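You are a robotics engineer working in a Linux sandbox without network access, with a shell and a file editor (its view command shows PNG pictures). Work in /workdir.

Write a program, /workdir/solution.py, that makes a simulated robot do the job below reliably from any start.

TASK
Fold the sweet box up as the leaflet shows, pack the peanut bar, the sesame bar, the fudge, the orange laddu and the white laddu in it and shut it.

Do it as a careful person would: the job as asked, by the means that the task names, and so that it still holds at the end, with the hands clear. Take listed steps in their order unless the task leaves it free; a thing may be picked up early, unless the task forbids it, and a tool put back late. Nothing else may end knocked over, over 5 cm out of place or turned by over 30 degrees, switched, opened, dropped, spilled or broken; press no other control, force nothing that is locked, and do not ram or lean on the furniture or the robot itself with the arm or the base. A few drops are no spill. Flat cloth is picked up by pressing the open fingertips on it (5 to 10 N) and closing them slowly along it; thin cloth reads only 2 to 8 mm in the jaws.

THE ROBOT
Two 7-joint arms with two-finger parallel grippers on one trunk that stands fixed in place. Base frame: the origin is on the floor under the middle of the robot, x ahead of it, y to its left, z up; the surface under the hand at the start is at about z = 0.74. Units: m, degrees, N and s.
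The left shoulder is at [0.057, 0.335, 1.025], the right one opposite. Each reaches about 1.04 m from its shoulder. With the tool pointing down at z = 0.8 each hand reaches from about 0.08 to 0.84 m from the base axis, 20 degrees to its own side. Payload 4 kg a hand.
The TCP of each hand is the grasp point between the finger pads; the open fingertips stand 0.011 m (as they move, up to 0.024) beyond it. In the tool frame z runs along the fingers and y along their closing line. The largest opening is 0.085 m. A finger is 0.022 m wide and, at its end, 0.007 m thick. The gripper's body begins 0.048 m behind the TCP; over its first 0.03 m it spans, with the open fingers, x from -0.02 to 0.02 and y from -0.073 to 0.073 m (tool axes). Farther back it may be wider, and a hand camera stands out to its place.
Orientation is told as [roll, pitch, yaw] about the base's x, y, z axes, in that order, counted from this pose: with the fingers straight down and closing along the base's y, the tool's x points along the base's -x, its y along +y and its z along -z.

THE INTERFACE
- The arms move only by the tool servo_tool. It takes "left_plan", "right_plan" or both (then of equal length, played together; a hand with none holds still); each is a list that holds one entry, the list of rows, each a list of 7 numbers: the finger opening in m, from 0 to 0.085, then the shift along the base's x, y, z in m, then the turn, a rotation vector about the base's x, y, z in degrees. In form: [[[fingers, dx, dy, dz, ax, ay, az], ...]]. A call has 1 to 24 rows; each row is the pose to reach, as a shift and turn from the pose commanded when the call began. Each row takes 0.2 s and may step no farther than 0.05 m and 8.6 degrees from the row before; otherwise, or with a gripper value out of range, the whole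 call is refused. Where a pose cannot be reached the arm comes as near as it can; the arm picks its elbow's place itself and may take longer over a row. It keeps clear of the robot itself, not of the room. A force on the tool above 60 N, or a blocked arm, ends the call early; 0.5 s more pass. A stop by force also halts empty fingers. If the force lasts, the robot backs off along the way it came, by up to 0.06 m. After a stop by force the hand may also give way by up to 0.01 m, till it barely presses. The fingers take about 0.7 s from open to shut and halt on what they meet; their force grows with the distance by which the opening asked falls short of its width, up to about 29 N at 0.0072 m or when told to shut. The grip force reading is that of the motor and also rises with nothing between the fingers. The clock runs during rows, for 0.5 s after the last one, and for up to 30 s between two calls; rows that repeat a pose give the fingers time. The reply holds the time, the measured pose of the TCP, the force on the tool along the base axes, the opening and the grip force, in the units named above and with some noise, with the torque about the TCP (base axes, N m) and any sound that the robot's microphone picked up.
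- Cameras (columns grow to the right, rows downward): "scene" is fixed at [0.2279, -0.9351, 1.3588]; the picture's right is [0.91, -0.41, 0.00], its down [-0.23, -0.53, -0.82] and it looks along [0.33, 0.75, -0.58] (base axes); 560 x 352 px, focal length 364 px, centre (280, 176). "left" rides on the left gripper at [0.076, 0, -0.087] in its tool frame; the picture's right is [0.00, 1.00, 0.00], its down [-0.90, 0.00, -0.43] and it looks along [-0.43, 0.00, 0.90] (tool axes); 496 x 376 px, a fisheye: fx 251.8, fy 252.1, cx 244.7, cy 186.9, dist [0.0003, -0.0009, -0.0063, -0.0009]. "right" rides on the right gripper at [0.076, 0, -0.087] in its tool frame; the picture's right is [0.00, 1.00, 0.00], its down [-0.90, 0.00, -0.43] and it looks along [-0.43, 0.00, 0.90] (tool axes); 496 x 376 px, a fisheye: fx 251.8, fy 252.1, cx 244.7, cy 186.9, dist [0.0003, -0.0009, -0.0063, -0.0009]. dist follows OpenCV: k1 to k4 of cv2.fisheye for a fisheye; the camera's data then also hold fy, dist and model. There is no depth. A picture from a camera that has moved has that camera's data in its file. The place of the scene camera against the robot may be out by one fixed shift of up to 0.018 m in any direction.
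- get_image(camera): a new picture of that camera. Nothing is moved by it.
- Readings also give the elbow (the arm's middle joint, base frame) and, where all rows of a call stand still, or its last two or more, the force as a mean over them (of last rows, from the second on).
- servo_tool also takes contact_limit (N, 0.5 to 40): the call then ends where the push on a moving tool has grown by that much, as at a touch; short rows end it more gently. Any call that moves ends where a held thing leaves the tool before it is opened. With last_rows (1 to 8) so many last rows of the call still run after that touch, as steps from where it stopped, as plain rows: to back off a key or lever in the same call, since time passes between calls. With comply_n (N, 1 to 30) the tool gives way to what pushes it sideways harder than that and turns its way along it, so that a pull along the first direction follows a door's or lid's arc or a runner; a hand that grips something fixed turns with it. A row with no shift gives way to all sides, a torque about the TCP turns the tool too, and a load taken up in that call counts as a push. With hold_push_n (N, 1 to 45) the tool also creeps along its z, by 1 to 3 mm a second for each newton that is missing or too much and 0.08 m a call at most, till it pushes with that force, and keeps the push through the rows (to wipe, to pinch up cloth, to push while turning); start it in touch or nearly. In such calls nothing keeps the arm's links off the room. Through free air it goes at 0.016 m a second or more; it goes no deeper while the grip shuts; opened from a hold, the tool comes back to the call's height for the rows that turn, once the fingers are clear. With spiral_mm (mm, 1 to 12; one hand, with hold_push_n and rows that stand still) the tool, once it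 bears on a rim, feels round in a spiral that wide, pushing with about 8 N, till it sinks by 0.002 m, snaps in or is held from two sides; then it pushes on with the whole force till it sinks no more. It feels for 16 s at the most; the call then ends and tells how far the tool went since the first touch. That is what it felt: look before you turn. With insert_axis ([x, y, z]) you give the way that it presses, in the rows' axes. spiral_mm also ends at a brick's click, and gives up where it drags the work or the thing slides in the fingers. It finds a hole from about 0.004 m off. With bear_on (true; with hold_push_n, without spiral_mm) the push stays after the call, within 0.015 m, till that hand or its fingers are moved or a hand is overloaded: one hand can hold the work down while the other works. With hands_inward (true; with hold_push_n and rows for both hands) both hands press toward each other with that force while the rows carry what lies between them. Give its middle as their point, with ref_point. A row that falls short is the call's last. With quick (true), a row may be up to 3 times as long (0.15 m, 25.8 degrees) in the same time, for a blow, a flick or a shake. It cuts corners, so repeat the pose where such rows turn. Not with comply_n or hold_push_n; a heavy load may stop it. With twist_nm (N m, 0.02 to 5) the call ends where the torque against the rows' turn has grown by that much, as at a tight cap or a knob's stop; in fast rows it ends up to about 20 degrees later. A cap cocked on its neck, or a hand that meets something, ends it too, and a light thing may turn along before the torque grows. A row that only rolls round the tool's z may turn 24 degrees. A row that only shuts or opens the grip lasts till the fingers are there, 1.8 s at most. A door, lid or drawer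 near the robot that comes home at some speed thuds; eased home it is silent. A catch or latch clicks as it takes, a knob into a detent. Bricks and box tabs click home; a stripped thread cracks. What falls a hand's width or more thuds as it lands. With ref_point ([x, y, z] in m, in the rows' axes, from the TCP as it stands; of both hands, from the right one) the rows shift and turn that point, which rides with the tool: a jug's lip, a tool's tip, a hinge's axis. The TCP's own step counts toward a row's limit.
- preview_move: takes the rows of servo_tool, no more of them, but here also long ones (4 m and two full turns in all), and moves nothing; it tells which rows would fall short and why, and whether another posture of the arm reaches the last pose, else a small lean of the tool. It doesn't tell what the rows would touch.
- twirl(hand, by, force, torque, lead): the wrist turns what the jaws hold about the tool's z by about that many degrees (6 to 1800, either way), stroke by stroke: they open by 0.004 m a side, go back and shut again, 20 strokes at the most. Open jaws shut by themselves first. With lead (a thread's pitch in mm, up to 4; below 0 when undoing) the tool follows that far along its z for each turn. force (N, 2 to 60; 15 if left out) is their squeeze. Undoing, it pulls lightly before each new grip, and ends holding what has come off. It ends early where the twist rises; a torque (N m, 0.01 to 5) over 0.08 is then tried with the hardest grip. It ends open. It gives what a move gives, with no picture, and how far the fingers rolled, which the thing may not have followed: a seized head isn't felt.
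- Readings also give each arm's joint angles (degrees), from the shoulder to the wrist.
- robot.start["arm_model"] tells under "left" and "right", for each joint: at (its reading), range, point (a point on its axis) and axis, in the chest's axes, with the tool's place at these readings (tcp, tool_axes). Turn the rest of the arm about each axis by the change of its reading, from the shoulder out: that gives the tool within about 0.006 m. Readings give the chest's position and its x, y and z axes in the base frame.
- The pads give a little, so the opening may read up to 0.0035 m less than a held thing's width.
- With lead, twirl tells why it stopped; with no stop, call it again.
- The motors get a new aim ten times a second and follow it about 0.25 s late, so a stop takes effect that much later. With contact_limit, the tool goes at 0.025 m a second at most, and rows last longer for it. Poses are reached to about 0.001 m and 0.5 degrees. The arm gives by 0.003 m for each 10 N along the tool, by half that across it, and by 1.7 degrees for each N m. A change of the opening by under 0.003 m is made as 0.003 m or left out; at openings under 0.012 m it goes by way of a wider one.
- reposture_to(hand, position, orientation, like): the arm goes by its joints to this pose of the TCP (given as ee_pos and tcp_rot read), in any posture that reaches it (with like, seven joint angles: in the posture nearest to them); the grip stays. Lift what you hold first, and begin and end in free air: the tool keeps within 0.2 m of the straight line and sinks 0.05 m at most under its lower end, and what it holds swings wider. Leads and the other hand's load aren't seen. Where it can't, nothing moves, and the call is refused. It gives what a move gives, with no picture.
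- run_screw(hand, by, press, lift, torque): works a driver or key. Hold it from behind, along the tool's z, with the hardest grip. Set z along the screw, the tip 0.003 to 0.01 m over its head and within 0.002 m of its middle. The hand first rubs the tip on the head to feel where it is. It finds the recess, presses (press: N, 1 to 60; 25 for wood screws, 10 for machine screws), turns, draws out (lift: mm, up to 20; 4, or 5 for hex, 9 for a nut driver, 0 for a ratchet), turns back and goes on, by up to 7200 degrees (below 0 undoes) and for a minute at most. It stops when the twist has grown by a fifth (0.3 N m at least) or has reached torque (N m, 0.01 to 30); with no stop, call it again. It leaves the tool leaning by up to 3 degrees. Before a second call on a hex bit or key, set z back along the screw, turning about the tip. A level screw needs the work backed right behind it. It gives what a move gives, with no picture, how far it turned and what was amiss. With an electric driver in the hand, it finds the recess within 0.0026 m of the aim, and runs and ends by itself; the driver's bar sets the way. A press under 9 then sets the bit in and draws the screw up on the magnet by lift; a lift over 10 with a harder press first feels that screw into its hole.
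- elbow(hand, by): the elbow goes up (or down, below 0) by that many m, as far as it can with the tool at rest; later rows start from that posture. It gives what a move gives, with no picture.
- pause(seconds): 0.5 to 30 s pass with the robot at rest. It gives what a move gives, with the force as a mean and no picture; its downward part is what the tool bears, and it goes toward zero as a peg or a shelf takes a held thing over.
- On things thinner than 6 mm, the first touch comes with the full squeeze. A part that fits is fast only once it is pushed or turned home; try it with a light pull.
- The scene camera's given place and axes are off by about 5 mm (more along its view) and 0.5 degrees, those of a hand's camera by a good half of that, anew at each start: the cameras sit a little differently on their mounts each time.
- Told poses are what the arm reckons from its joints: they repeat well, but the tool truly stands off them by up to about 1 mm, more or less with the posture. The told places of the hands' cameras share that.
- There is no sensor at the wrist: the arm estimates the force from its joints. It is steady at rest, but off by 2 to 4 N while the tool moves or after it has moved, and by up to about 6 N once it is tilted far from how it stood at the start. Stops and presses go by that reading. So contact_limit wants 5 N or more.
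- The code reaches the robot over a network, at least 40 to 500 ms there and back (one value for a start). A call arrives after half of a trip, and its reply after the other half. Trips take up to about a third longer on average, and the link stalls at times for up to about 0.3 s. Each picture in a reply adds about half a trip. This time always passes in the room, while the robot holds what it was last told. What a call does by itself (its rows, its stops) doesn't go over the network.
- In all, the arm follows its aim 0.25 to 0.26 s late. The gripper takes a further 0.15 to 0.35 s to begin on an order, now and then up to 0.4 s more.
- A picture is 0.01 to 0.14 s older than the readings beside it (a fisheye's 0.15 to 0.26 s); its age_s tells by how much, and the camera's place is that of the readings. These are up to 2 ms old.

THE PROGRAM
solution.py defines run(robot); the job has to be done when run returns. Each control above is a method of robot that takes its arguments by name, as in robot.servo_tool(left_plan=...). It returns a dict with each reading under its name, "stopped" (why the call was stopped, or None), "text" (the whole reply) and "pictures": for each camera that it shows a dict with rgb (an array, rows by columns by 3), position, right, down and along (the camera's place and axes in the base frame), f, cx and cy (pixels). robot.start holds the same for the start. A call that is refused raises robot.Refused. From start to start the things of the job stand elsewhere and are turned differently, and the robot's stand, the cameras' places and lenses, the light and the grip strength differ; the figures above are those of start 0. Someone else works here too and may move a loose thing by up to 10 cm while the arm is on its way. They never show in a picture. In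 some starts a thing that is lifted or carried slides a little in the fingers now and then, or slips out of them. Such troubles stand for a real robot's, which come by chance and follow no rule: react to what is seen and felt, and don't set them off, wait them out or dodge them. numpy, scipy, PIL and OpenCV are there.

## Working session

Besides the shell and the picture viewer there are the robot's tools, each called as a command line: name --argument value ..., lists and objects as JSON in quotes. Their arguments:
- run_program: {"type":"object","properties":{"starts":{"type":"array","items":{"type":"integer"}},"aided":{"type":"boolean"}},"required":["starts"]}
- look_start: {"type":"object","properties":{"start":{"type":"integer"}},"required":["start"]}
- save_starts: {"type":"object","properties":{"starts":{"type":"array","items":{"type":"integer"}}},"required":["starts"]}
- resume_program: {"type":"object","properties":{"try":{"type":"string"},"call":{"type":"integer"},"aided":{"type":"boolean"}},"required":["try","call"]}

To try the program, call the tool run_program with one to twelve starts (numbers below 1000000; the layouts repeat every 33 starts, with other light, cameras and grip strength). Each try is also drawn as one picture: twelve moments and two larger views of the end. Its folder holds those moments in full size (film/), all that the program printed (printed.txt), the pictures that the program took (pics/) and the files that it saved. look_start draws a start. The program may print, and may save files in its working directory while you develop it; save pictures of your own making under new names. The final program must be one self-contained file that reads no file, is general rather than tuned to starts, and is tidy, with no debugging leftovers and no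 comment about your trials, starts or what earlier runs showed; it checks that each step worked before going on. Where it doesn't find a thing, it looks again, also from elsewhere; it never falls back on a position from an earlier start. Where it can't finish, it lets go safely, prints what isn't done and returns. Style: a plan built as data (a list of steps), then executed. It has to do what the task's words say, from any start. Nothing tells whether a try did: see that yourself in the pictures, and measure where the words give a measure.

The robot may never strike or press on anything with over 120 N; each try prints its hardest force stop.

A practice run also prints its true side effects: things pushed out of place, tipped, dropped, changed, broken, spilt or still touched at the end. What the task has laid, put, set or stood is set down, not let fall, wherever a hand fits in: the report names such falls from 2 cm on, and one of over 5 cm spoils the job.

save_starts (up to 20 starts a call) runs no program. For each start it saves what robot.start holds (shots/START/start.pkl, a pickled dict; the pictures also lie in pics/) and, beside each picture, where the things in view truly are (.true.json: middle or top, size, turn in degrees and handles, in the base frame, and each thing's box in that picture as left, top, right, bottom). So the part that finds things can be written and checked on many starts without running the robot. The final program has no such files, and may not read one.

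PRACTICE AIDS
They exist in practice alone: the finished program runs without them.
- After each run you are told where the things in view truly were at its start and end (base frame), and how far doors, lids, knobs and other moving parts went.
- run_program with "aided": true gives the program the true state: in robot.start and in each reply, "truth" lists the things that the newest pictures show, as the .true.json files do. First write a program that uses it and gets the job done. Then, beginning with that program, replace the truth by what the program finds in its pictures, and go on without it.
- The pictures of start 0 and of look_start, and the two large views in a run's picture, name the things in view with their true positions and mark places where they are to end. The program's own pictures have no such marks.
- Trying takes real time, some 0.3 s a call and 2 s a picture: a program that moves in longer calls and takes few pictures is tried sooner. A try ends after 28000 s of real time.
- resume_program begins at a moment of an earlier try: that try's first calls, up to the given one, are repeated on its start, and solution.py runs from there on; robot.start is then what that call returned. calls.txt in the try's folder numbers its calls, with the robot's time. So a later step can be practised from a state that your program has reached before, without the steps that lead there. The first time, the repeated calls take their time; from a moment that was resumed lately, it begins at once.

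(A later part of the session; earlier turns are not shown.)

```bash
cd /workdir && wc -l src/*.py
```

```text
  210 src/a_arms.py
  320 src/b_box.py
  121 src/c_sweets.py
  152 src/d_paths.py
   95 src/dev.py
  286 src/e_job.py
  291 src/f_pack.py
 1475 total
```

```bash
cd /workdir && cat src/e_job.py
```

```text
# ----------------------------------------------------------------- the job

TRAVEL_Z = 90
MAP_XS, MAP_YS = np.arange(250.0, 950.0, 4), np.arange(-650.0, 520.0, 4)


class Bench:
    """The hands and eyes at the table: moving, looking and holding the box down."""

    def __init__(self, robot):
        self.robot = robot
        self.arms = Arms(robot)
        self.box = Box()
        self.gain = {}
        self.errors = {hand: np.zeros(8) for hand in HANDS}
        self.holding = None
        self.table_edge = None
        self.work_place = None

    def move(self, step=42, **paths):
        """Moves the hands through poses of the table frame."""
        stopped = self.arms.move(paths, step)
        require(not stopped, f"a move was stopped: {stopped}")

    def go(self, step=42, **paths):
        """Moves the hands through poses of the box frame."""
        self.move(step, **{hand: [self.box.to_table(q) for q in path] for hand, path in paths.items()})

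    def travel(self, height=TRAVEL_Z, **goals):
        """Takes the hands up, across and down to poses of the table frame, round each other if need be."""
        if self.holding and self.holding.hand in goals:
            self.holding = None
        aim = self.arms.aim
        enough = min(25, gap_between(**aim), gap_between(**{**aim, **goals})) - 3
        routes = []
        for aside in (0, 60, 120, 200):
            paths = {}
            for hand, goal in goals.items():
                up, down = (at_height(q, max(q[2], height)) for q in (aim[hand], goal))
                detour = [shifted(q, y=aside * np.sign(SHOULDER[hand][1])) for q in (up, down) if aside]
                paths[hand] = [up, *detour, down, goal]
            routes.append((min(gap_between(**{**aim, **row}) for row in self.arms.rows(paths, 20)), paths))
            if routes[-1][0] >= enough:
                break
        self.move(**max(routes, key=lambda route: route[0])[1])

    def over(self, height=TRAVEL_Z, **goals):
        """Takes the hands up, across and down to poses of the box frame."""
        self.travel(height, **{hand: self.box.to_table(q) for hand, q in goals.items()})

    def tip(self, hand):
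        return self.box.from_table(self.arms.measured(hand))

    def felt(self, hand):
        force = self.arms.force(hand)
        return np.r_[turned(force[:2], -self.box.place[2]), force[2]]

    def picture(self, hand):
        return self.robot.get_image(camera=hand)["pictures"][hand]

    def view(self, hand):
        return View(hand, self.picture(hand), self.gain[hand], self.errors[hand])

    def fits(self, views, unknown):
        box = self.box
        box.fit(views, (20, 8), {})
        for name, (low, high) in unknown.items():
            box.scan(views, name, low, high)
        count, share = box.fit(views, (5, 3), {name: 2.0 for name in CREASES if box.angle[name]})
        return count >= 40 and share > 0.5

    def look(self, *hands, unknown=None):
        """Measures the box anew; `unknown` gives the ranges of the creases that may have changed."""
        require(self.fits([self.view(hand) for hand in hands], unknown or {}), "the box isn't where it was")

    def find_box(self):
        """Looks for the box from above, and from other places if it isn't seen."""
        x, y = min(self.box.place[0], 600), self.box.place[1]
        angles = dict(self.box.angle)
        unknown = {name: (min(angle - 45, 0), 96) for name, angle in angles.items() if angle}
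        for height, aside in ((290, 0), (290, 70), (380, -70)):
            self.travel(left=eye_over(x - 40, max(y + 130, -100) + aside, height, 180),
                        right=eye_over(x - 40, min(y - 170, -200) + aside, height, -180))
            views = [self.view(hand) for hand in HANDS]
            if aside:
                self.box.angle.update(angles)
                self.box.search(views)
            if self.fits(views, unknown):
                return
        raise Trouble("the box isn't to be seen")

    def hold(self, hold, **others):
        """Presses the box down with one hand; the other one goes to its pose meanwhile."""
        hand = hold.hand
        if self.holding is hold:
            self.over(**others)
        else:
            self.over(**{hand: shifted(hold.pose, z=9)}, **others)
            self.go(8, **{hand: [shifted(hold.pose, z=-hold.force / 1.5)]})
        for _ in range(2):
            excess = self.arms.force(hand) - (0, 0, hold.force)
            if np.linalg.norm(excess) < 3.5:
                break
            aim, tip = self.arms.aim[hand], self.arms.measured(hand)
            give = aim[:3] + np.clip(excess / 1.6, -12, 12) - tip[:3]
            give *= min(1, MOST_GIVE / np.linalg.norm(give))
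            self.move(5, **{hand: [np.r_[tip[:3] + give, aim[3:]]]})
        require(self.arms.force(hand)[2] > 12 and self.tip(hand)[2] < hold.pose[2] + 5, "the box isn't held down")
        self.holding = hold

    def let_go(self):
        """Opens the fingers a little and draws both hands up and away."""
        self.holding = None
        here = {hand: self.arms.measured(hand) for hand in HANDS}
        loose = {hand: shifted(q, opening=min(q[6] + 16, OPEN)) for hand, q in here.items()}
        self.arms.move({hand: [q] * 3 + [shifted(q, *(-70 * tool_axes(q)[:, 2] * (q[2] < 260)))]
                        for hand, q in loose.items()}, 15)


class Folder(Bench):
    """The steps that fold and shut the box."""

    def prise(self, name):
        """Starts the fold of a flat panel: one hand tips the box up and backs it, the other takes the rim."""
        edge, out = EDGES[name], PANELS[name].out
        hand, helper, prop, stroke = edge.hand, edge.hold.hand, edge.prop, edge.prop.stroke

        def pads(spots):
            return [pad_at(name, np.array([edge.length - inward, z]), lean, stroke.opening) for inward, z, lean in spots]

        def pinch(share, push=0, opening=0):
            q = on_wall(prop, self.box.angle[prop.wall] - share * prop.tilt, opening)
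            return shifted(q, *(push * out), share * prop.lift)

        above, loose = pads([(-14, 80, 8)])[0], pinch(0, opening=40)
        self.over(**{hand: above, helper: shifted(loose, z=60)})
        self.look(*HANDS)
        self.go(25, **{helper: [loose] * 2 + [pinch(0)] * 3})
        require(1 < self.tip(helper)[6] < 12, f"the {prop.wall} isn't between the fingers")
        if prop.lift < 0:
            self.box.place = np.array([self.table_edge + 52, self.box.place[1], 0])
        self.go(18, **{helper: [pinch(0), pinch(1)], hand: [above]})
        self.go(20, **{hand: pads(stroke.enter)})
        self.go(16, **{hand: pads(stroke.bend), helper: [pinch(1, 9), pinch(1, 9), pinch(0, 9)]})
        self.go(16, **{hand: pads(stroke.leave), helper: [pinch(0)]})
        self.box.place = np.array([self.work_place[0], self.box.place[1], 0])
        self.go(18, **{helper: [pinch(0)] * 2 + [loose] * 4 + [shifted(loose, z=60)] * 2, hand: pads(stroke.leave[-1:])})
        self.look(*HANDS, unknown={name: (0, 60)})

    def fold_up(self, name, fold):
        """Turns a panel up to this angle with the other hand holding the box, and lets it spring back."""
        edge, out = EDGES[name], PANELS[name].out
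        if edge.prop and edge.length * sin(self.box.angle[name]) < 8:
            self.prise(name)
        hand, above = edge.hand, pad_at(name, np.array([edge.length + 12, 70]), 4)
        self.hold(edge.hold, **{hand: above})
        self.look(*HANDS)
        require(not edge.prop or edge.length * sin(self.box.angle[name]) > 6, f"the {name} stays flat")
        path = [pad_behind(name, a) for a in sweep(max(self.box.angle[name] - 3, 0), 90, 15)]
        self.go(25, **{hand: [shifted(path[0], *(15 * out))]})
        self.go(edge.length / 2, **{hand: [path[0]] + path})
        if fold > 90:
            self.box.angle[name] = 85.0
            self.look(*HANDS, unknown={name: (0, 96)})
            require(self.box.angle[name] > 60, f"the {name} slipped off the finger")
            self.go(edge.length / 5, **{hand: [pad_behind(name, a) for a in sweep(90, fold, 11)]})
        goal, onward, extra = pad_behind(name, fold), np.r_[-out * sin(fold), cos(fold)], 0
        for _ in range(3 if fold > 150 else 0):
            short = (goal - self.tip(hand))[:3] @ onward
            if short < 2 or extra >= MOST_GIVE:
                break
            extra = min(extra + 2 * short, MOST_GIVE)
            self.go(6, **{hand: [shifted(goal, *(extra * onward))]})
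        back = [pad_behind(name, a) for a in sweep(fold, rest_angle(fold) - 15, 20)]
        self.go(16, **{hand: back + [shifted(back[-1], *(12 * out), 10)]})
        self.go(**{hand: [shifted(back[-1], *(12 * out), 55)] * 2})
        self.box.angle[name] = rest_angle(fold)

    def raise_panel(self, name, fold, least):
        """Folds a panel so far over that it stays up at `least` degrees."""
        unknown = {name: (0, 105), **{ear: (-66, 30) for ear in family(name)[1:]}}
        for extra in (0, 6):
            if self.box.angle[name] < least:
                self.fold_up(name, fold + extra)
                self.look(*HANDS, unknown=unknown)
        require(self.box.angle[name] >= least, f"the {name} doesn't stay up")

    def turn_ear(self, name, hold, yaw, lean, fold, least):
        """Sweeps an ear inward, so far that it stays at `least` degrees."""
        hand = "left" if hold.hand == "right" else "right"
        self.hold(hold, **{hand: at_height(behind_ear(name, self.box.angle[name] - 20, yaw, lean), TRAVEL_Z)})
        self.look(*HANDS, unknown={name: (-66, 96)})
        path = [behind_ear(name, a, yaw, lean) for a in sweep(self.box.angle[name] - 20, fold, 15)]
        self.go(25, **{hand: [at_height(path[0], 70), path[0]]})
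        self.go(14, **{hand: path[1:]})
        back = [behind_ear(name, a, yaw, lean) for a in sweep(fold, rest_angle(fold) - 20, 25)]
        self.go(25, **{hand: back[1:] + [at_height(back[-1], TRAVEL_Z)] * 2})
        self.box.angle[name] = rest_angle(fold)
        self.look(*HANDS, unknown={name: (-66, 105)})
        require(self.box.angle[name] >= least, f"the {name} doesn't stay in")

    def raise_front(self):
        self.prise("front wall")
        require(self.box.angle["front wall"] > 25, "the front wall stays flat")

    def roll_in(self):
        """Stands the front wall up, rolls the inner wall over the ears, squeezes it to its slots
        and presses it down until both tabs have clicked."""
        first = max(self.box.angle["front wall"] - 14, 20)
        self.hold(RIGHT_ON_FLOOR, left=shifted(behind_front(first), y=10, z=60))
        self.look(*HANDS)
        self.go(18, left=[behind_front(a) for a in sweep(first, 90, 10)])
        self.go(7, left=[rolling(a) for a in sweep(15, 90, 15)])
        self.go(4, left=[rolling(a) for a in sweep(105, 165, 15)])
        self.go(3, left=[astride_front(*squeeze) for squeeze in ((85, 8, 26), (88, 8, 20), (91, 9, 14))])
        self.go(3, left=[astride_front(93.5, 10, 6)] * 3)
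        require(7.5 < self.tip("left")[6] < 12, "the inner wall didn't reach its slots")
        press = pose(-62, 91, 52, -45, (-15, -25))
        self.over(right=shifted(press, z=18))
        self.arms.clicks = 0
        for deeper in (8, 14, 20):
            if self.arms.clicks < 2:
                self.go(6, right=[shifted(press, z=-deeper)] * 2)
        self.go(25, left=[astride_front(93.5, 14, 32)] * 4 + [astride_front(93.5, TRAVEL_Z, 32)],
                right=[shifted(press, z=20), pose(-40, -60, 110, -45, (0, -10))])
        self.box.angle.update({name: 89.0 for name in CREASES if "side" in name or "front" in name})
        self.box.angle.update({"wall top": 85.0, "inner wall": 95.0})
        self.look(*HANDS, unknown={"front wall": (30, 93)})
        require(self.arms.clicks and self.box.angle["front wall"] > 75, "the tabs don't hold")

    def raise_back(self):
        """Takes the flap and swings the back wall upright, so that it stays off the table."""
        self.hold(LEFT_ON_FLOOR, right=on_flap(0, 55, -60, 45))
        self.look(*HANDS, unknown={"back wall": (0, 45), "flap": (15, 90)})
        back, flap = max(self.box.angle["back wall"], 0), self.box.angle["flap"] + 6
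        self.go(25, right=[on_flap(back, flap, -30, 40), on_flap(back, flap, 17, 40)] + [on_flap(back, flap, 18, 0)] * 3)
        require(1.5 < self.tip("right")[6] < 6, "the flap isn't between the fingers")
        self.go(25, right=[on_flap(a, np.interp(a, (0, 90), (flap, 42)), 18, 0) for a in sweep(back, 96, 6)])
        self.go(25, right=[on_flap(a, 45, 18, 0) for a in sweep(90, 42, 6)])
        self.go(right=[on_flap(42, 45, 18, 45)] * 4 + [on_flap(42, 45, -30, 45)] * 2)
        self.box.angle["back wall"] = 24.0
        self.look(*HANDS, unknown={"back wall": (0, 60), "lid": (-12, 30), "flap": (15, 90)})
        require(self.lid_slope() > 15, "the back wall has sunk back to the table")

    def lid_slope(self):
        """How steeply the open lid's end stands over the back wall's foot."""
        y, z = along_lid(self.box.angle["back wall"], self.box.angle["lid"], LID_LENGTH)
        return np.degrees(np.arctan2(z, -WALL_Y - y))

    def shut_lid(self):
        """Swings the lid over against the left hand as a stop, tucks the flap in and presses it home."""
        stop = pose(0, 107, 38, 90, (0, 45), 60)
        self.over(200, right=pose(0, -420, 200, -180, (0, -25)))
        self.over(left=shifted(stop, y=20, z=40))
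        self.look(*HANDS, unknown={"back wall": (0, 60), "lid": (-12, 30)})
        slope = self.lid_slope()
        under = behind_lid(slope, 0, 165, 60, gap=16)
        self.go(left=[shifted(stop, y=10), stop], right=[shifted(under, y=-70, z=20), under])
        self.go(25, right=[behind_lid(a, 0, np.interp(a, (40, 90), (165, 140)), np.interp(a, (40, 90), (60, 55)),
                                      gap=np.interp(a, (slope, slope + 20), (10, 0))) for a in sweep(slope, 90, 6)]
                + [behind_lid(90, a, 140, 55) for a in (8, 16, 24, 30)])
        self.go(12, right=[behind_lid(90, 30 + 10 * k, 140 - 55 * k, 55, min(1, 1.5 * k) * OPEN)
                           for k in sweep(0.1, 1, 0.1)] + [astride_lid(45)] * 2)
        self.box.angle.update({"back wall": 90.0, "lid": 43.0})
        self.look("left")
        self.go(10, right=[astride_lid(gape) for gape in sweep(45, 24, 5)])
        self.go(left=[pose(0, 160, 70, 90, (0, 40), 40), before_flap(160, 105), before_flap(135, 105)])
        self.box.angle["lid"] = 65.0
        self.look("left", unknown={"lid": (45, 90), "flap": (15, 90)})
        self.go(8, left=[before_flap(116, 103), before_flap(103, 88), before_flap(91, 74, 5)])
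        self.go(6, left=[before_flap(84, 58.5, 12)], right=[astride_lid(19)])
        self.go(6, right=[astride_lid(gape) for gape in (15, 12, 9)])
        self.go(10, left=[before_flap(115, 59, 12), before_flap(125, 105), before_flap(125, 105)])
        self.box.angle.update({"lid": 82.0, "flap": 95.0})
        self.look("left", unknown={"lid": (60, 93), "flap": (15, 99)})
        require(self.box.angle["flap"] > 75 and self.box.angle["lid"] > 78, "the flap isn't inside")
        self.go(left=[before_flap(72, 100)], right=[astride_lid(7)])
        stopped = self.arms.move({"left": [self.box.to_table(before_flap(72, 51))]}, 8, contact_limit=14)
        require(not stopped, "the lid doesn't go down")
        self.go(20, left=[before_flap(72, 100)], right=[shifted(astride_lid(7), y=-30, z=45)])
        self.over(left=eye_over(0, 130, 230, 180), right=eye_over(0, -190, 230, -180))
        self.box.angle.update({"lid": 90.0, "flap": 90.0})
        self.look(*HANDS, unknown={"lid": (45, 93)})
        require(self.box.angle["back wall"] + self.box.angle["lid"] > 176, "the lid has come up again")
```

```bash
cd /workdir && cat src/a_arms.py src/d_paths.py
```

```text
"""Folds the sweet box, packs the five sweets in it and shuts it.

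Lengths are in mm and angles in degrees. The table frame is the robot's base
frame with z = 0 on the table top. The box frame has its origin under the
middle of the box's floor, y toward the front wall and the lid at -y.

A hand pose is (x, y, z, yaw, lean x, lean y, opening): the point between the
fingertips, the turn about the tool, and the way that the wrist leans.
"""
import itertools
import re
from collections import namedtuple

import cv2
import numpy as np
from scipy.optimize import least_squares
from scipy.spatial.transform import Rotation


class Trouble(Exception):
    """A step did not come off."""


def require(condition, complaint):
    if not condition:
        raise Trouble(complaint)


def sin(angle):
    return np.sin(np.radians(angle))


def cos(angle):
    return np.cos(np.radians(angle))


def heading(angle):
    return np.array([cos(angle), sin(angle)])


def wrap(angle, period=360):
    return (angle + period / 2) % period - period / 2


def turned(points, angle):
    return np.asarray(points, float) @ np.array([heading(angle), heading(angle + 90)])


def rotation(vector):
    return cv2.Rodrigues(np.radians(np.asarray(vector, float)))[0]


def sweep(first, last, step):
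    return np.linspace(first, last, int(np.ceil(abs(last - first) / step)) + 1)


# ---------------------------------------------------------------- the arms

HANDS = ("left", "right")
TABLE_ORIGIN = np.array([0.0, 0.0, 740.0])
SHOULDER = {"left": np.array([60.0, 330.0, 285.0]), "right": np.array([60.0, -330.0, 285.0])}
WRIST_TO_TCP = 310.0
WRIST_RANGE = (260.0, 718.0)
ELBOW_OUT = [-30, 36, -66, 84, 33, 80, 144]
TOOL_DOWN = np.diag([-1.0, 1.0, -1.0])
OPEN = 85.0
FINGER_HALF_WIDTH = 11.0
FINGER_THICKNESS = 6.5
ROW_SHIFT, ROW_TURN, ROWS_PER_CALL = 46.0, 8.3, 24
MOST_GIVE = 24.0


def pose(x, y, z, yaw=0, lean=(0, 0), opening=0):
    return np.array([x, y, z, yaw, *lean, opening], float)


def shifted(q, x=0, y=0, z=0, opening=None):
    return np.r_[q[:3] + (x, y, z), q[3:6], q[6] if opening is None else opening]


def at_height(q, z):
    return shifted(q, z=z - q[2])


def tool_axes(q):
    return rotation((-q[5], q[4], 0)) @ rotation((0, 0, q[3])) @ TOOL_DOWN


def attitude(turn, about):
    """The yaw (near `about`) and the lean of a tool that is turned so from pointing down."""
    up = turn[:, 2]
    lean = up[:2] / max(np.hypot(*up[:2]), 1e-9) * np.degrees(np.arccos(min(up[2], 1)))
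    level = rotation((lean[1], -lean[0], 0)) @ turn
    return about + wrap(np.degrees(np.arctan2(level[1, 0], level[0, 0])) - about), lean


def tip_length(opening):
    """How far the fingertips stand beyond the TCP; they swing on links."""
    return np.sqrt(57.5 ** 2 - (opening / 2 - 5.7) ** 2) - 33


def tcp_of(q):
    return q[:3] - tool_axes(q)[:, 2] * tip_length(q[6])


def stretch(hand, q):
    """The distance from the shoulder to the wrist."""
    return np.linalg.norm(tcp_of(q) - WRIST_TO_TCP * tool_axes(q)[:, 2] - SHOULDER[hand])


def reaches(hand, *poses):
    return all(WRIST_RANGE[0] < stretch(hand, q) < WRIST_RANGE[1] for q in poses)


def wrist_turns(hand, q):
    """Whether the last joint has this yaw well within its range."""
    x, y = q[:2] - SHOULDER[hand][:2]
    return abs(abs(q[3] - np.degrees(np.arctan2(y, x))) - 155) < 147


def hand_balls(q):
    """Balls that cover the fingers, the camera and the wrist: their centres and radii."""
    half = q[6] / 2
    balls = [(0, 0, back, radius) for back, radius in ((100, 38), (140, 45), (190, 47), (240, 47), (290, 50), (335, 60))]
    for x, y, back, radius in ((0, half + 3, 8, 12), (0, half + 3, 28, 12), (0, half + 16, 52, 16),
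                               (0, 30 + 0.66 * half, 75, 18), (0, 45, 100, 20), (80, 25, 115, 28)):
        balls += [(x, y, back, radius), (x, -y, back, radius)]
    balls = np.array(balls)
    return balls[:, :3] * (1, 1, -1) @ tool_axes(q).T + q[:3], balls[:, 3]


def gap_between(left, right):
    (a, a_radii), (b, b_radii) = hand_balls(left), hand_balls(right)
    return np.min(np.linalg.norm(a[:, None] - b, axis=2) - a_radii[:, None] - b_radii)


class Arms:
    """Moves the hands through poses of the table frame."""

    def __init__(self, robot):
        self.robot = robot
        self.reading = robot.start
        self.aim = {hand: self.measured(hand) for hand in HANDS}
        self.clicks = 0

    def get_ready(self):
        """Brings both arms into a posture that leaves their joints room for the whole job."""
        for hand, y in zip(HANDS, (0.25, -0.25)):
            if np.max(np.abs(np.subtract(self.reading[hand + "_joint angles"], ELBOW_OUT))) > 65:
                self.reading = self.robot.reposture_to(hand=hand, position=[0.5, y, 1.02],
                                                       orientation=[0, 0, 0], like=ELBOW_OUT)
                self.aim[hand] = self.measured(hand)

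    def measured(self, hand, opening=None):
        reading = self.reading
        if opening is None:
            opening = min(OPEN, 1000 * reading[hand + "_width"])
        turn = Rotation.from_euler("xyz", reading[hand + "_tcp_rot"], degrees=True).as_matrix()
        about = (reading[hand + "_joint angles"][6] - 135) * (1 if hand == "right" else -1)
        tcp = 1000 * np.array(reading[hand + "_ee_pos"]) - TABLE_ORIGIN
        return pose(*(tcp - turn[:, 2] * tip_length(opening)), *attitude(turn, about), opening)

    def force(self, hand):
        return np.array(self.reading[hand + "_contact_force"])

    def grip_force(self, hand):
        return self.reading[hand + "_gripper_force"]

    def rows(self, paths, step):
        """Cuts the paths, which are played side by side, into rows short enough."""
        rows = [{hand: self.aim[hand] for hand in paths}]
        for i in range(max(map(len, paths.values()))):
            legs = {hand: (rows[-1][hand], path[min(i, len(path) - 1)]) for hand, path in paths.items()}
            count = max(max(np.linalg.norm((b - a)[:3]) / step,
                            np.linalg.norm(tcp_of(b) - tcp_of(a)) / ROW_SHIFT,
                            (abs(b[3] - a[3]) + np.linalg.norm((b - a)[4:6])) / ROW_TURN)
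                        for a, b in legs.values())
            count = max(1, int(np.ceil(count - 1e-6)))
            rows += [{hand: a + (b - a) * (k + 1) / count for hand, (a, b) in legs.items()}
                     for k in range(count)]
        return rows[1:]

    def move(self, paths, step=42, carrying=False, **options):
        """Plays the paths, at most `step` a row. Returns why it was stopped, or None."""
        rows = self.rows(paths, step)
        while rows:
            batch, before = rows[:ROWS_PER_CALL], dict(self.aim)
            plans = {hand + "_plan": [[self.servo_row(hand, row[hand]) for row in batch]] for hand in batch[0]}
            self.reading = self.robot.servo_tool(**plans, **options)
            self.aim.update(batch[-1])
            text, stopped = self.reading["text"], self.reading["stopped"]
            self.clicks += sum(line.count("click") for line in text.splitlines() if "heard" in line)
            if not stopped and "out of reach" not in text:
                rows = rows[ROWS_PER_CALL:]
                continue
            for hand in HANDS if stopped else paths:
                self.aim[hand] = self.measured(hand, self.aim[hand][6])
            row = re.search(r"stopped in row (\d+)", text)
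            if carrying or "left the tool" not in text:
                return str(stopped or "out of reach")
            # Card that gives way between the fingers counts as a lost load: take up both aims again.
            rows = [{**before, **rest} for rest in rows[min(int(row[1]) if row else len(batch), len(rows) - 1):]]
        return None

    def servo_row(self, hand, q):
        start = self.aim[hand]
        turn = Rotation.from_matrix(tool_axes(q) @ tool_axes(start).T).as_rotvec(degrees=True)
        return np.r_[np.clip(q[6], 0, OPEN) / 1000, (tcp_of(q) - tcp_of(start)) / 1000, turn].tolist()


# ---------------------------------------------- hand poses, in the box frame

# A hand that presses the box to the table while the other one folds.
Hold = namedtuple("Hold", "hand pose force")
LEFT_ON_FLOOR = Hold("left", pose(0, 45, 9, 90, (0, 35)), 22)
RIGHT_ON_FLOOR = Hold("right", pose(0, -60, 4, -45, (0, -10)), 24)
LEFT_ON_LID = Hold("left", pose(10, -180, 9, 120, (-18, 32)), 24)

# How the outer finger's tip gets under a rim, bends the panel and leaves: (inward of the rim, height, lean).
# A short panel is bent against the inner finger, which presses the card behind the crease down.
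Stroke = namedtuple("Stroke", "opening enter bend leave")
SHORT = Stroke(OPEN, [(-10, 3, 12), (-10, 3, 12), (6, 3, 12)],
               [(16, 3, 12), (16, 3, 12), (17, 1, -1), (20, 13, -8)],
               [(4, 10, 4), (-12, 12, 10), (-12, 70, 4)])
LONG = Stroke(50, [(-10, 4, 20), (-10, 4, 20), (8, 4, 20)],
              [(13, 4, 20), (13, 4, 20), (13, 4, 20), (26, 30, 20), (46, 55, 15), (66, 72, 10), (92, 84, 5)],
              [(40, 62, 10), (0, 62, 10), (0, 90, 10)])

# The other hand pinches a wall and tips the box by it, so that the rim comes off the table.
# It tilts or lifts the wall, or (lift below 0) lowers it beyond the table's edge, like a seesaw.
Prop = namedtuple("Prop", "wall pose tilt lift stroke")

# A panel's rim, `length` from its crease, where a hand takes it `offset` along the crease.
# One without a prop hangs over the table's edge.
Edge = namedtuple("Edge", "hand length offset yaw hold prop")
EDGES = {
    "near side": Edge("right", 51.2, -32, -270, LEFT_ON_FLOOR, None),
    "far side": Edge("right", 51.2, -32, -270, LEFT_ON_FLOOR,
                     Prop("near side", pose(-SIDE_X, -32, 30, 90, (0, 32)), 10, -9, SHORT)),
    "front wall": Edge("left", 105.9, -62, 180, RIGHT_ON_FLOOR,
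                       Prop("near side", pose(-SIDE_X, 10, 25, -270, (0, -20)), -6, 30, LONG)),
    "near wing": Edge("right", 41.2, -270, -270, LEFT_ON_LID, None),
    "far wing": Edge("right", 41.2, -270, -270, LEFT_ON_LID,
                     Prop("near wing", pose(-86.8, -270, 20, 90, (0, 35)), 10, -9, SHORT)),
    "flap": Edge("right", 42.0, 0, -180, LEFT_ON_LID, Prop("front wall", pose(0, 93.3, 25, 180), 12, 8, SHORT)),
}


def rest_angle(fold):
    """Where a crease springs back to."""
    return 0.54 * (fold - 9.5)


def on_wall(prop, angle, opening):
    """The fingers are on both faces of a wall that is folded to this angle."""
    _, hinge, out, _ = PANELS[prop.wall]
    turn, pivot = rotation(np.array([out[1], -out[0], 0]) * (angle - 90)), np.array([*hinge, CARD / 2])
    yaw, lean = attitude(turn @ tool_axes(prop.pose) @ TOOL_DOWN, prop.pose[3])
    return pose(*(pivot + turn @ (prop.pose[:3] - pivot)), yaw, lean, opening)


def pad_at(name, tip, lean, opening=OPEN):
    """The outer finger's pad ends at `tip`: so far out from the crease, and so high."""
    panel, edge = PANELS[name], EDGES[name]
    out, z = tip - opening / 2 * heading(-lean)
    spot = panel.hinge + out * panel.out + edge.offset * np.abs(panel.out[::-1])
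    return pose(*spot, z, edge.yaw, lean * panel.out, opening)


def pad_behind(name, angle):
    """The pad pushes against the rim and the outer face of a panel."""
    edge = EDGES[name]
    lean, depth = np.interp(angle, (60, 90), (11, 0)), np.interp(angle, (30, 60, 90, 100), (14, 24, 22, 9))
    push = np.interp(angle, (0, 15, 45, 90), (10, 15, 14, 3))
    rim = edge.length * heading(angle) + CARD / 2 * (heading(angle - 90) + (0, 1))
    if edge.prop and angle < 90:
        depth = min(depth, rim[1] - 1.5)
    tip = rim - depth * heading(max(angle, 90 - lean)) - (push * (angle <= 90), 0)
    return pad_at(name, tip, lean, np.interp(angle, (40, 90), (OPEN, 36)))


def behind_ear(name, angle, yaw, lean):
    """The shut fingers stand against the outer face of an ear of an upright side."""
    sx, sy = PANELS[PANELS[name].parent].out[0], PANELS[name].out[1]
    axes = tool_axes(pose(0, 0, 0, yaw, lean))
    normal = np.array([sx * cos(angle), sy * sin(angle), 0])
    half = np.abs(normal @ axes[:, :2]) @ (FINGER_HALF_WIDTH, FINGER_THICKNESS) + CARD / 2
    touch = np.array([sx * (SIDE_X + 0.5 - 40 * sin(angle)), sy * (EAR_Y + 40 * cos(angle)), 36])
    return pose(*(touch + half * normal + 10 * axes[:, 2]), yaw, lean)


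def behind_front(angle):
    """The inner finger's back pushes the rim of the front wall, which is still straight."""
    y, z = EDGES["front wall"].length * heading(angle) + (WALL_Y + CARD / 2 + FINGER_THICKNESS, -9.5)
    return pose(0, y + 30, z, 180, opening=60)


def rolling(angle):
    """The inner finger rolls the inner wall over, while the outer one comes to back the front wall."""
    crease = np.array([WALL_Y, WALL_HEIGHT + CARD / 2]) + 6.7 * heading(90 + angle / 2) + CARD / 2 * heading(angle)
    if angle < 90:
        (y, z), opening = crease + 39 * heading(90 + angle) + (FINGER_THICKNESS, 0), 60
    else:
        y, z = crease + 32.5 * heading(90 + angle)
        opening = WALL_Y + CARD / 2 + np.interp(angle, (90, 120, 150), (20, 4, 0)) - y
    return pose(0, y + opening / 2, z, 180, opening=opening)


def astride_front(y, z, opening):
    return pose(0, y, z, 180, opening=opening)


def along_lid(back, lid, distance):
    """(y, z) of the point of the lid at this distance from its crease."""
    return np.array([-WALL_Y, CARD / 2]) + WALL_HEIGHT * heading(180 - back) + distance * heading(180 - back - lid)


def on_flap(back, flap, depth, opening):
    """The fingers reach so deep over the flap's rim."""
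    tip = along_lid(back, 0, LID_LENGTH) + (FLAP_LENGTH - depth) * heading(180 - back - flap)
    return pose(0, *tip, -180, (0, back + flap - 90), opening)


def behind_lid(back, lid, distance, lean, opening=0, gap=0):
    """The upper finger's tip touches the lid's outer face."""
    touch = along_lid(back, lid, distance) + (CARD / 2 + gap) * heading(270 - back - lid)
    finger = opening / 2 + (FINGER_THICKNESS if back + lid + lean < 180 else 0)
    return pose(0, *(touch - finger * heading(lean)), -180, (0, -lean), opening)


def astride_lid(gape):
    """One finger backs the back wall, the other keeps the lid down to this gape."""
    lean = gape + np.degrees(np.arcsin((17.4 * cos(gape) - 1.5 * sin(gape) - 1.5) / OPEN))
    return pose(0, *((-WALL_Y - CARD / 2, 35) + OPEN / 2 * heading(lean)), -180, (0, -lean), OPEN)


def before_flap(y, z, lean=0):
    return pose(0, y, z, 90, (0, lean), 30)


def eye_over(x, y, z, yaw, tilt=25):
    """The open hand has its camera at this point; at a tilt of 25 it looks straight down."""
    q = pose(0, 0, 0, yaw, tilt * heading(yaw), OPEN)
    return shifted(q, *((x, y, z) - tcp_of(q) - tool_axes(q) @ (76, 0, -87)))


def hand_points(q):
    """Points on the fingers, their links and the camera."""
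    half = q[6] / 2
    profile = [(11, half + out, back) for out in (0, 7) for back in (0, 12, 24, 37)]
    profile += [(14, half + 16, 41), (14, half + 25, 45), (14, 45 + 0.66 * half, 50), (38, 45, 85)]
    points = [(x * across, side * y, -back) for x, y, back in profile for across in (-1, 0, 1) for side in (-1, 1)]
    points += [(92, y, -92) for y in (-45, -22, 0, 22, 45)]
    return np.array(points) @ tool_axes(q).T + q[:3]


def room_around(q, obstacles):
    """How near the hand passes by the obstacles' top points as it comes straight down to this pose."""
    apart = hand_points(q)[:, None] - obstacles[np.linalg.norm(obstacles[:, :2] - q[:2], axis=1) < 160]
    return np.min(np.linalg.norm(apart[..., :2], axis=2)[apart[..., 2] < 2], initial=99)
```

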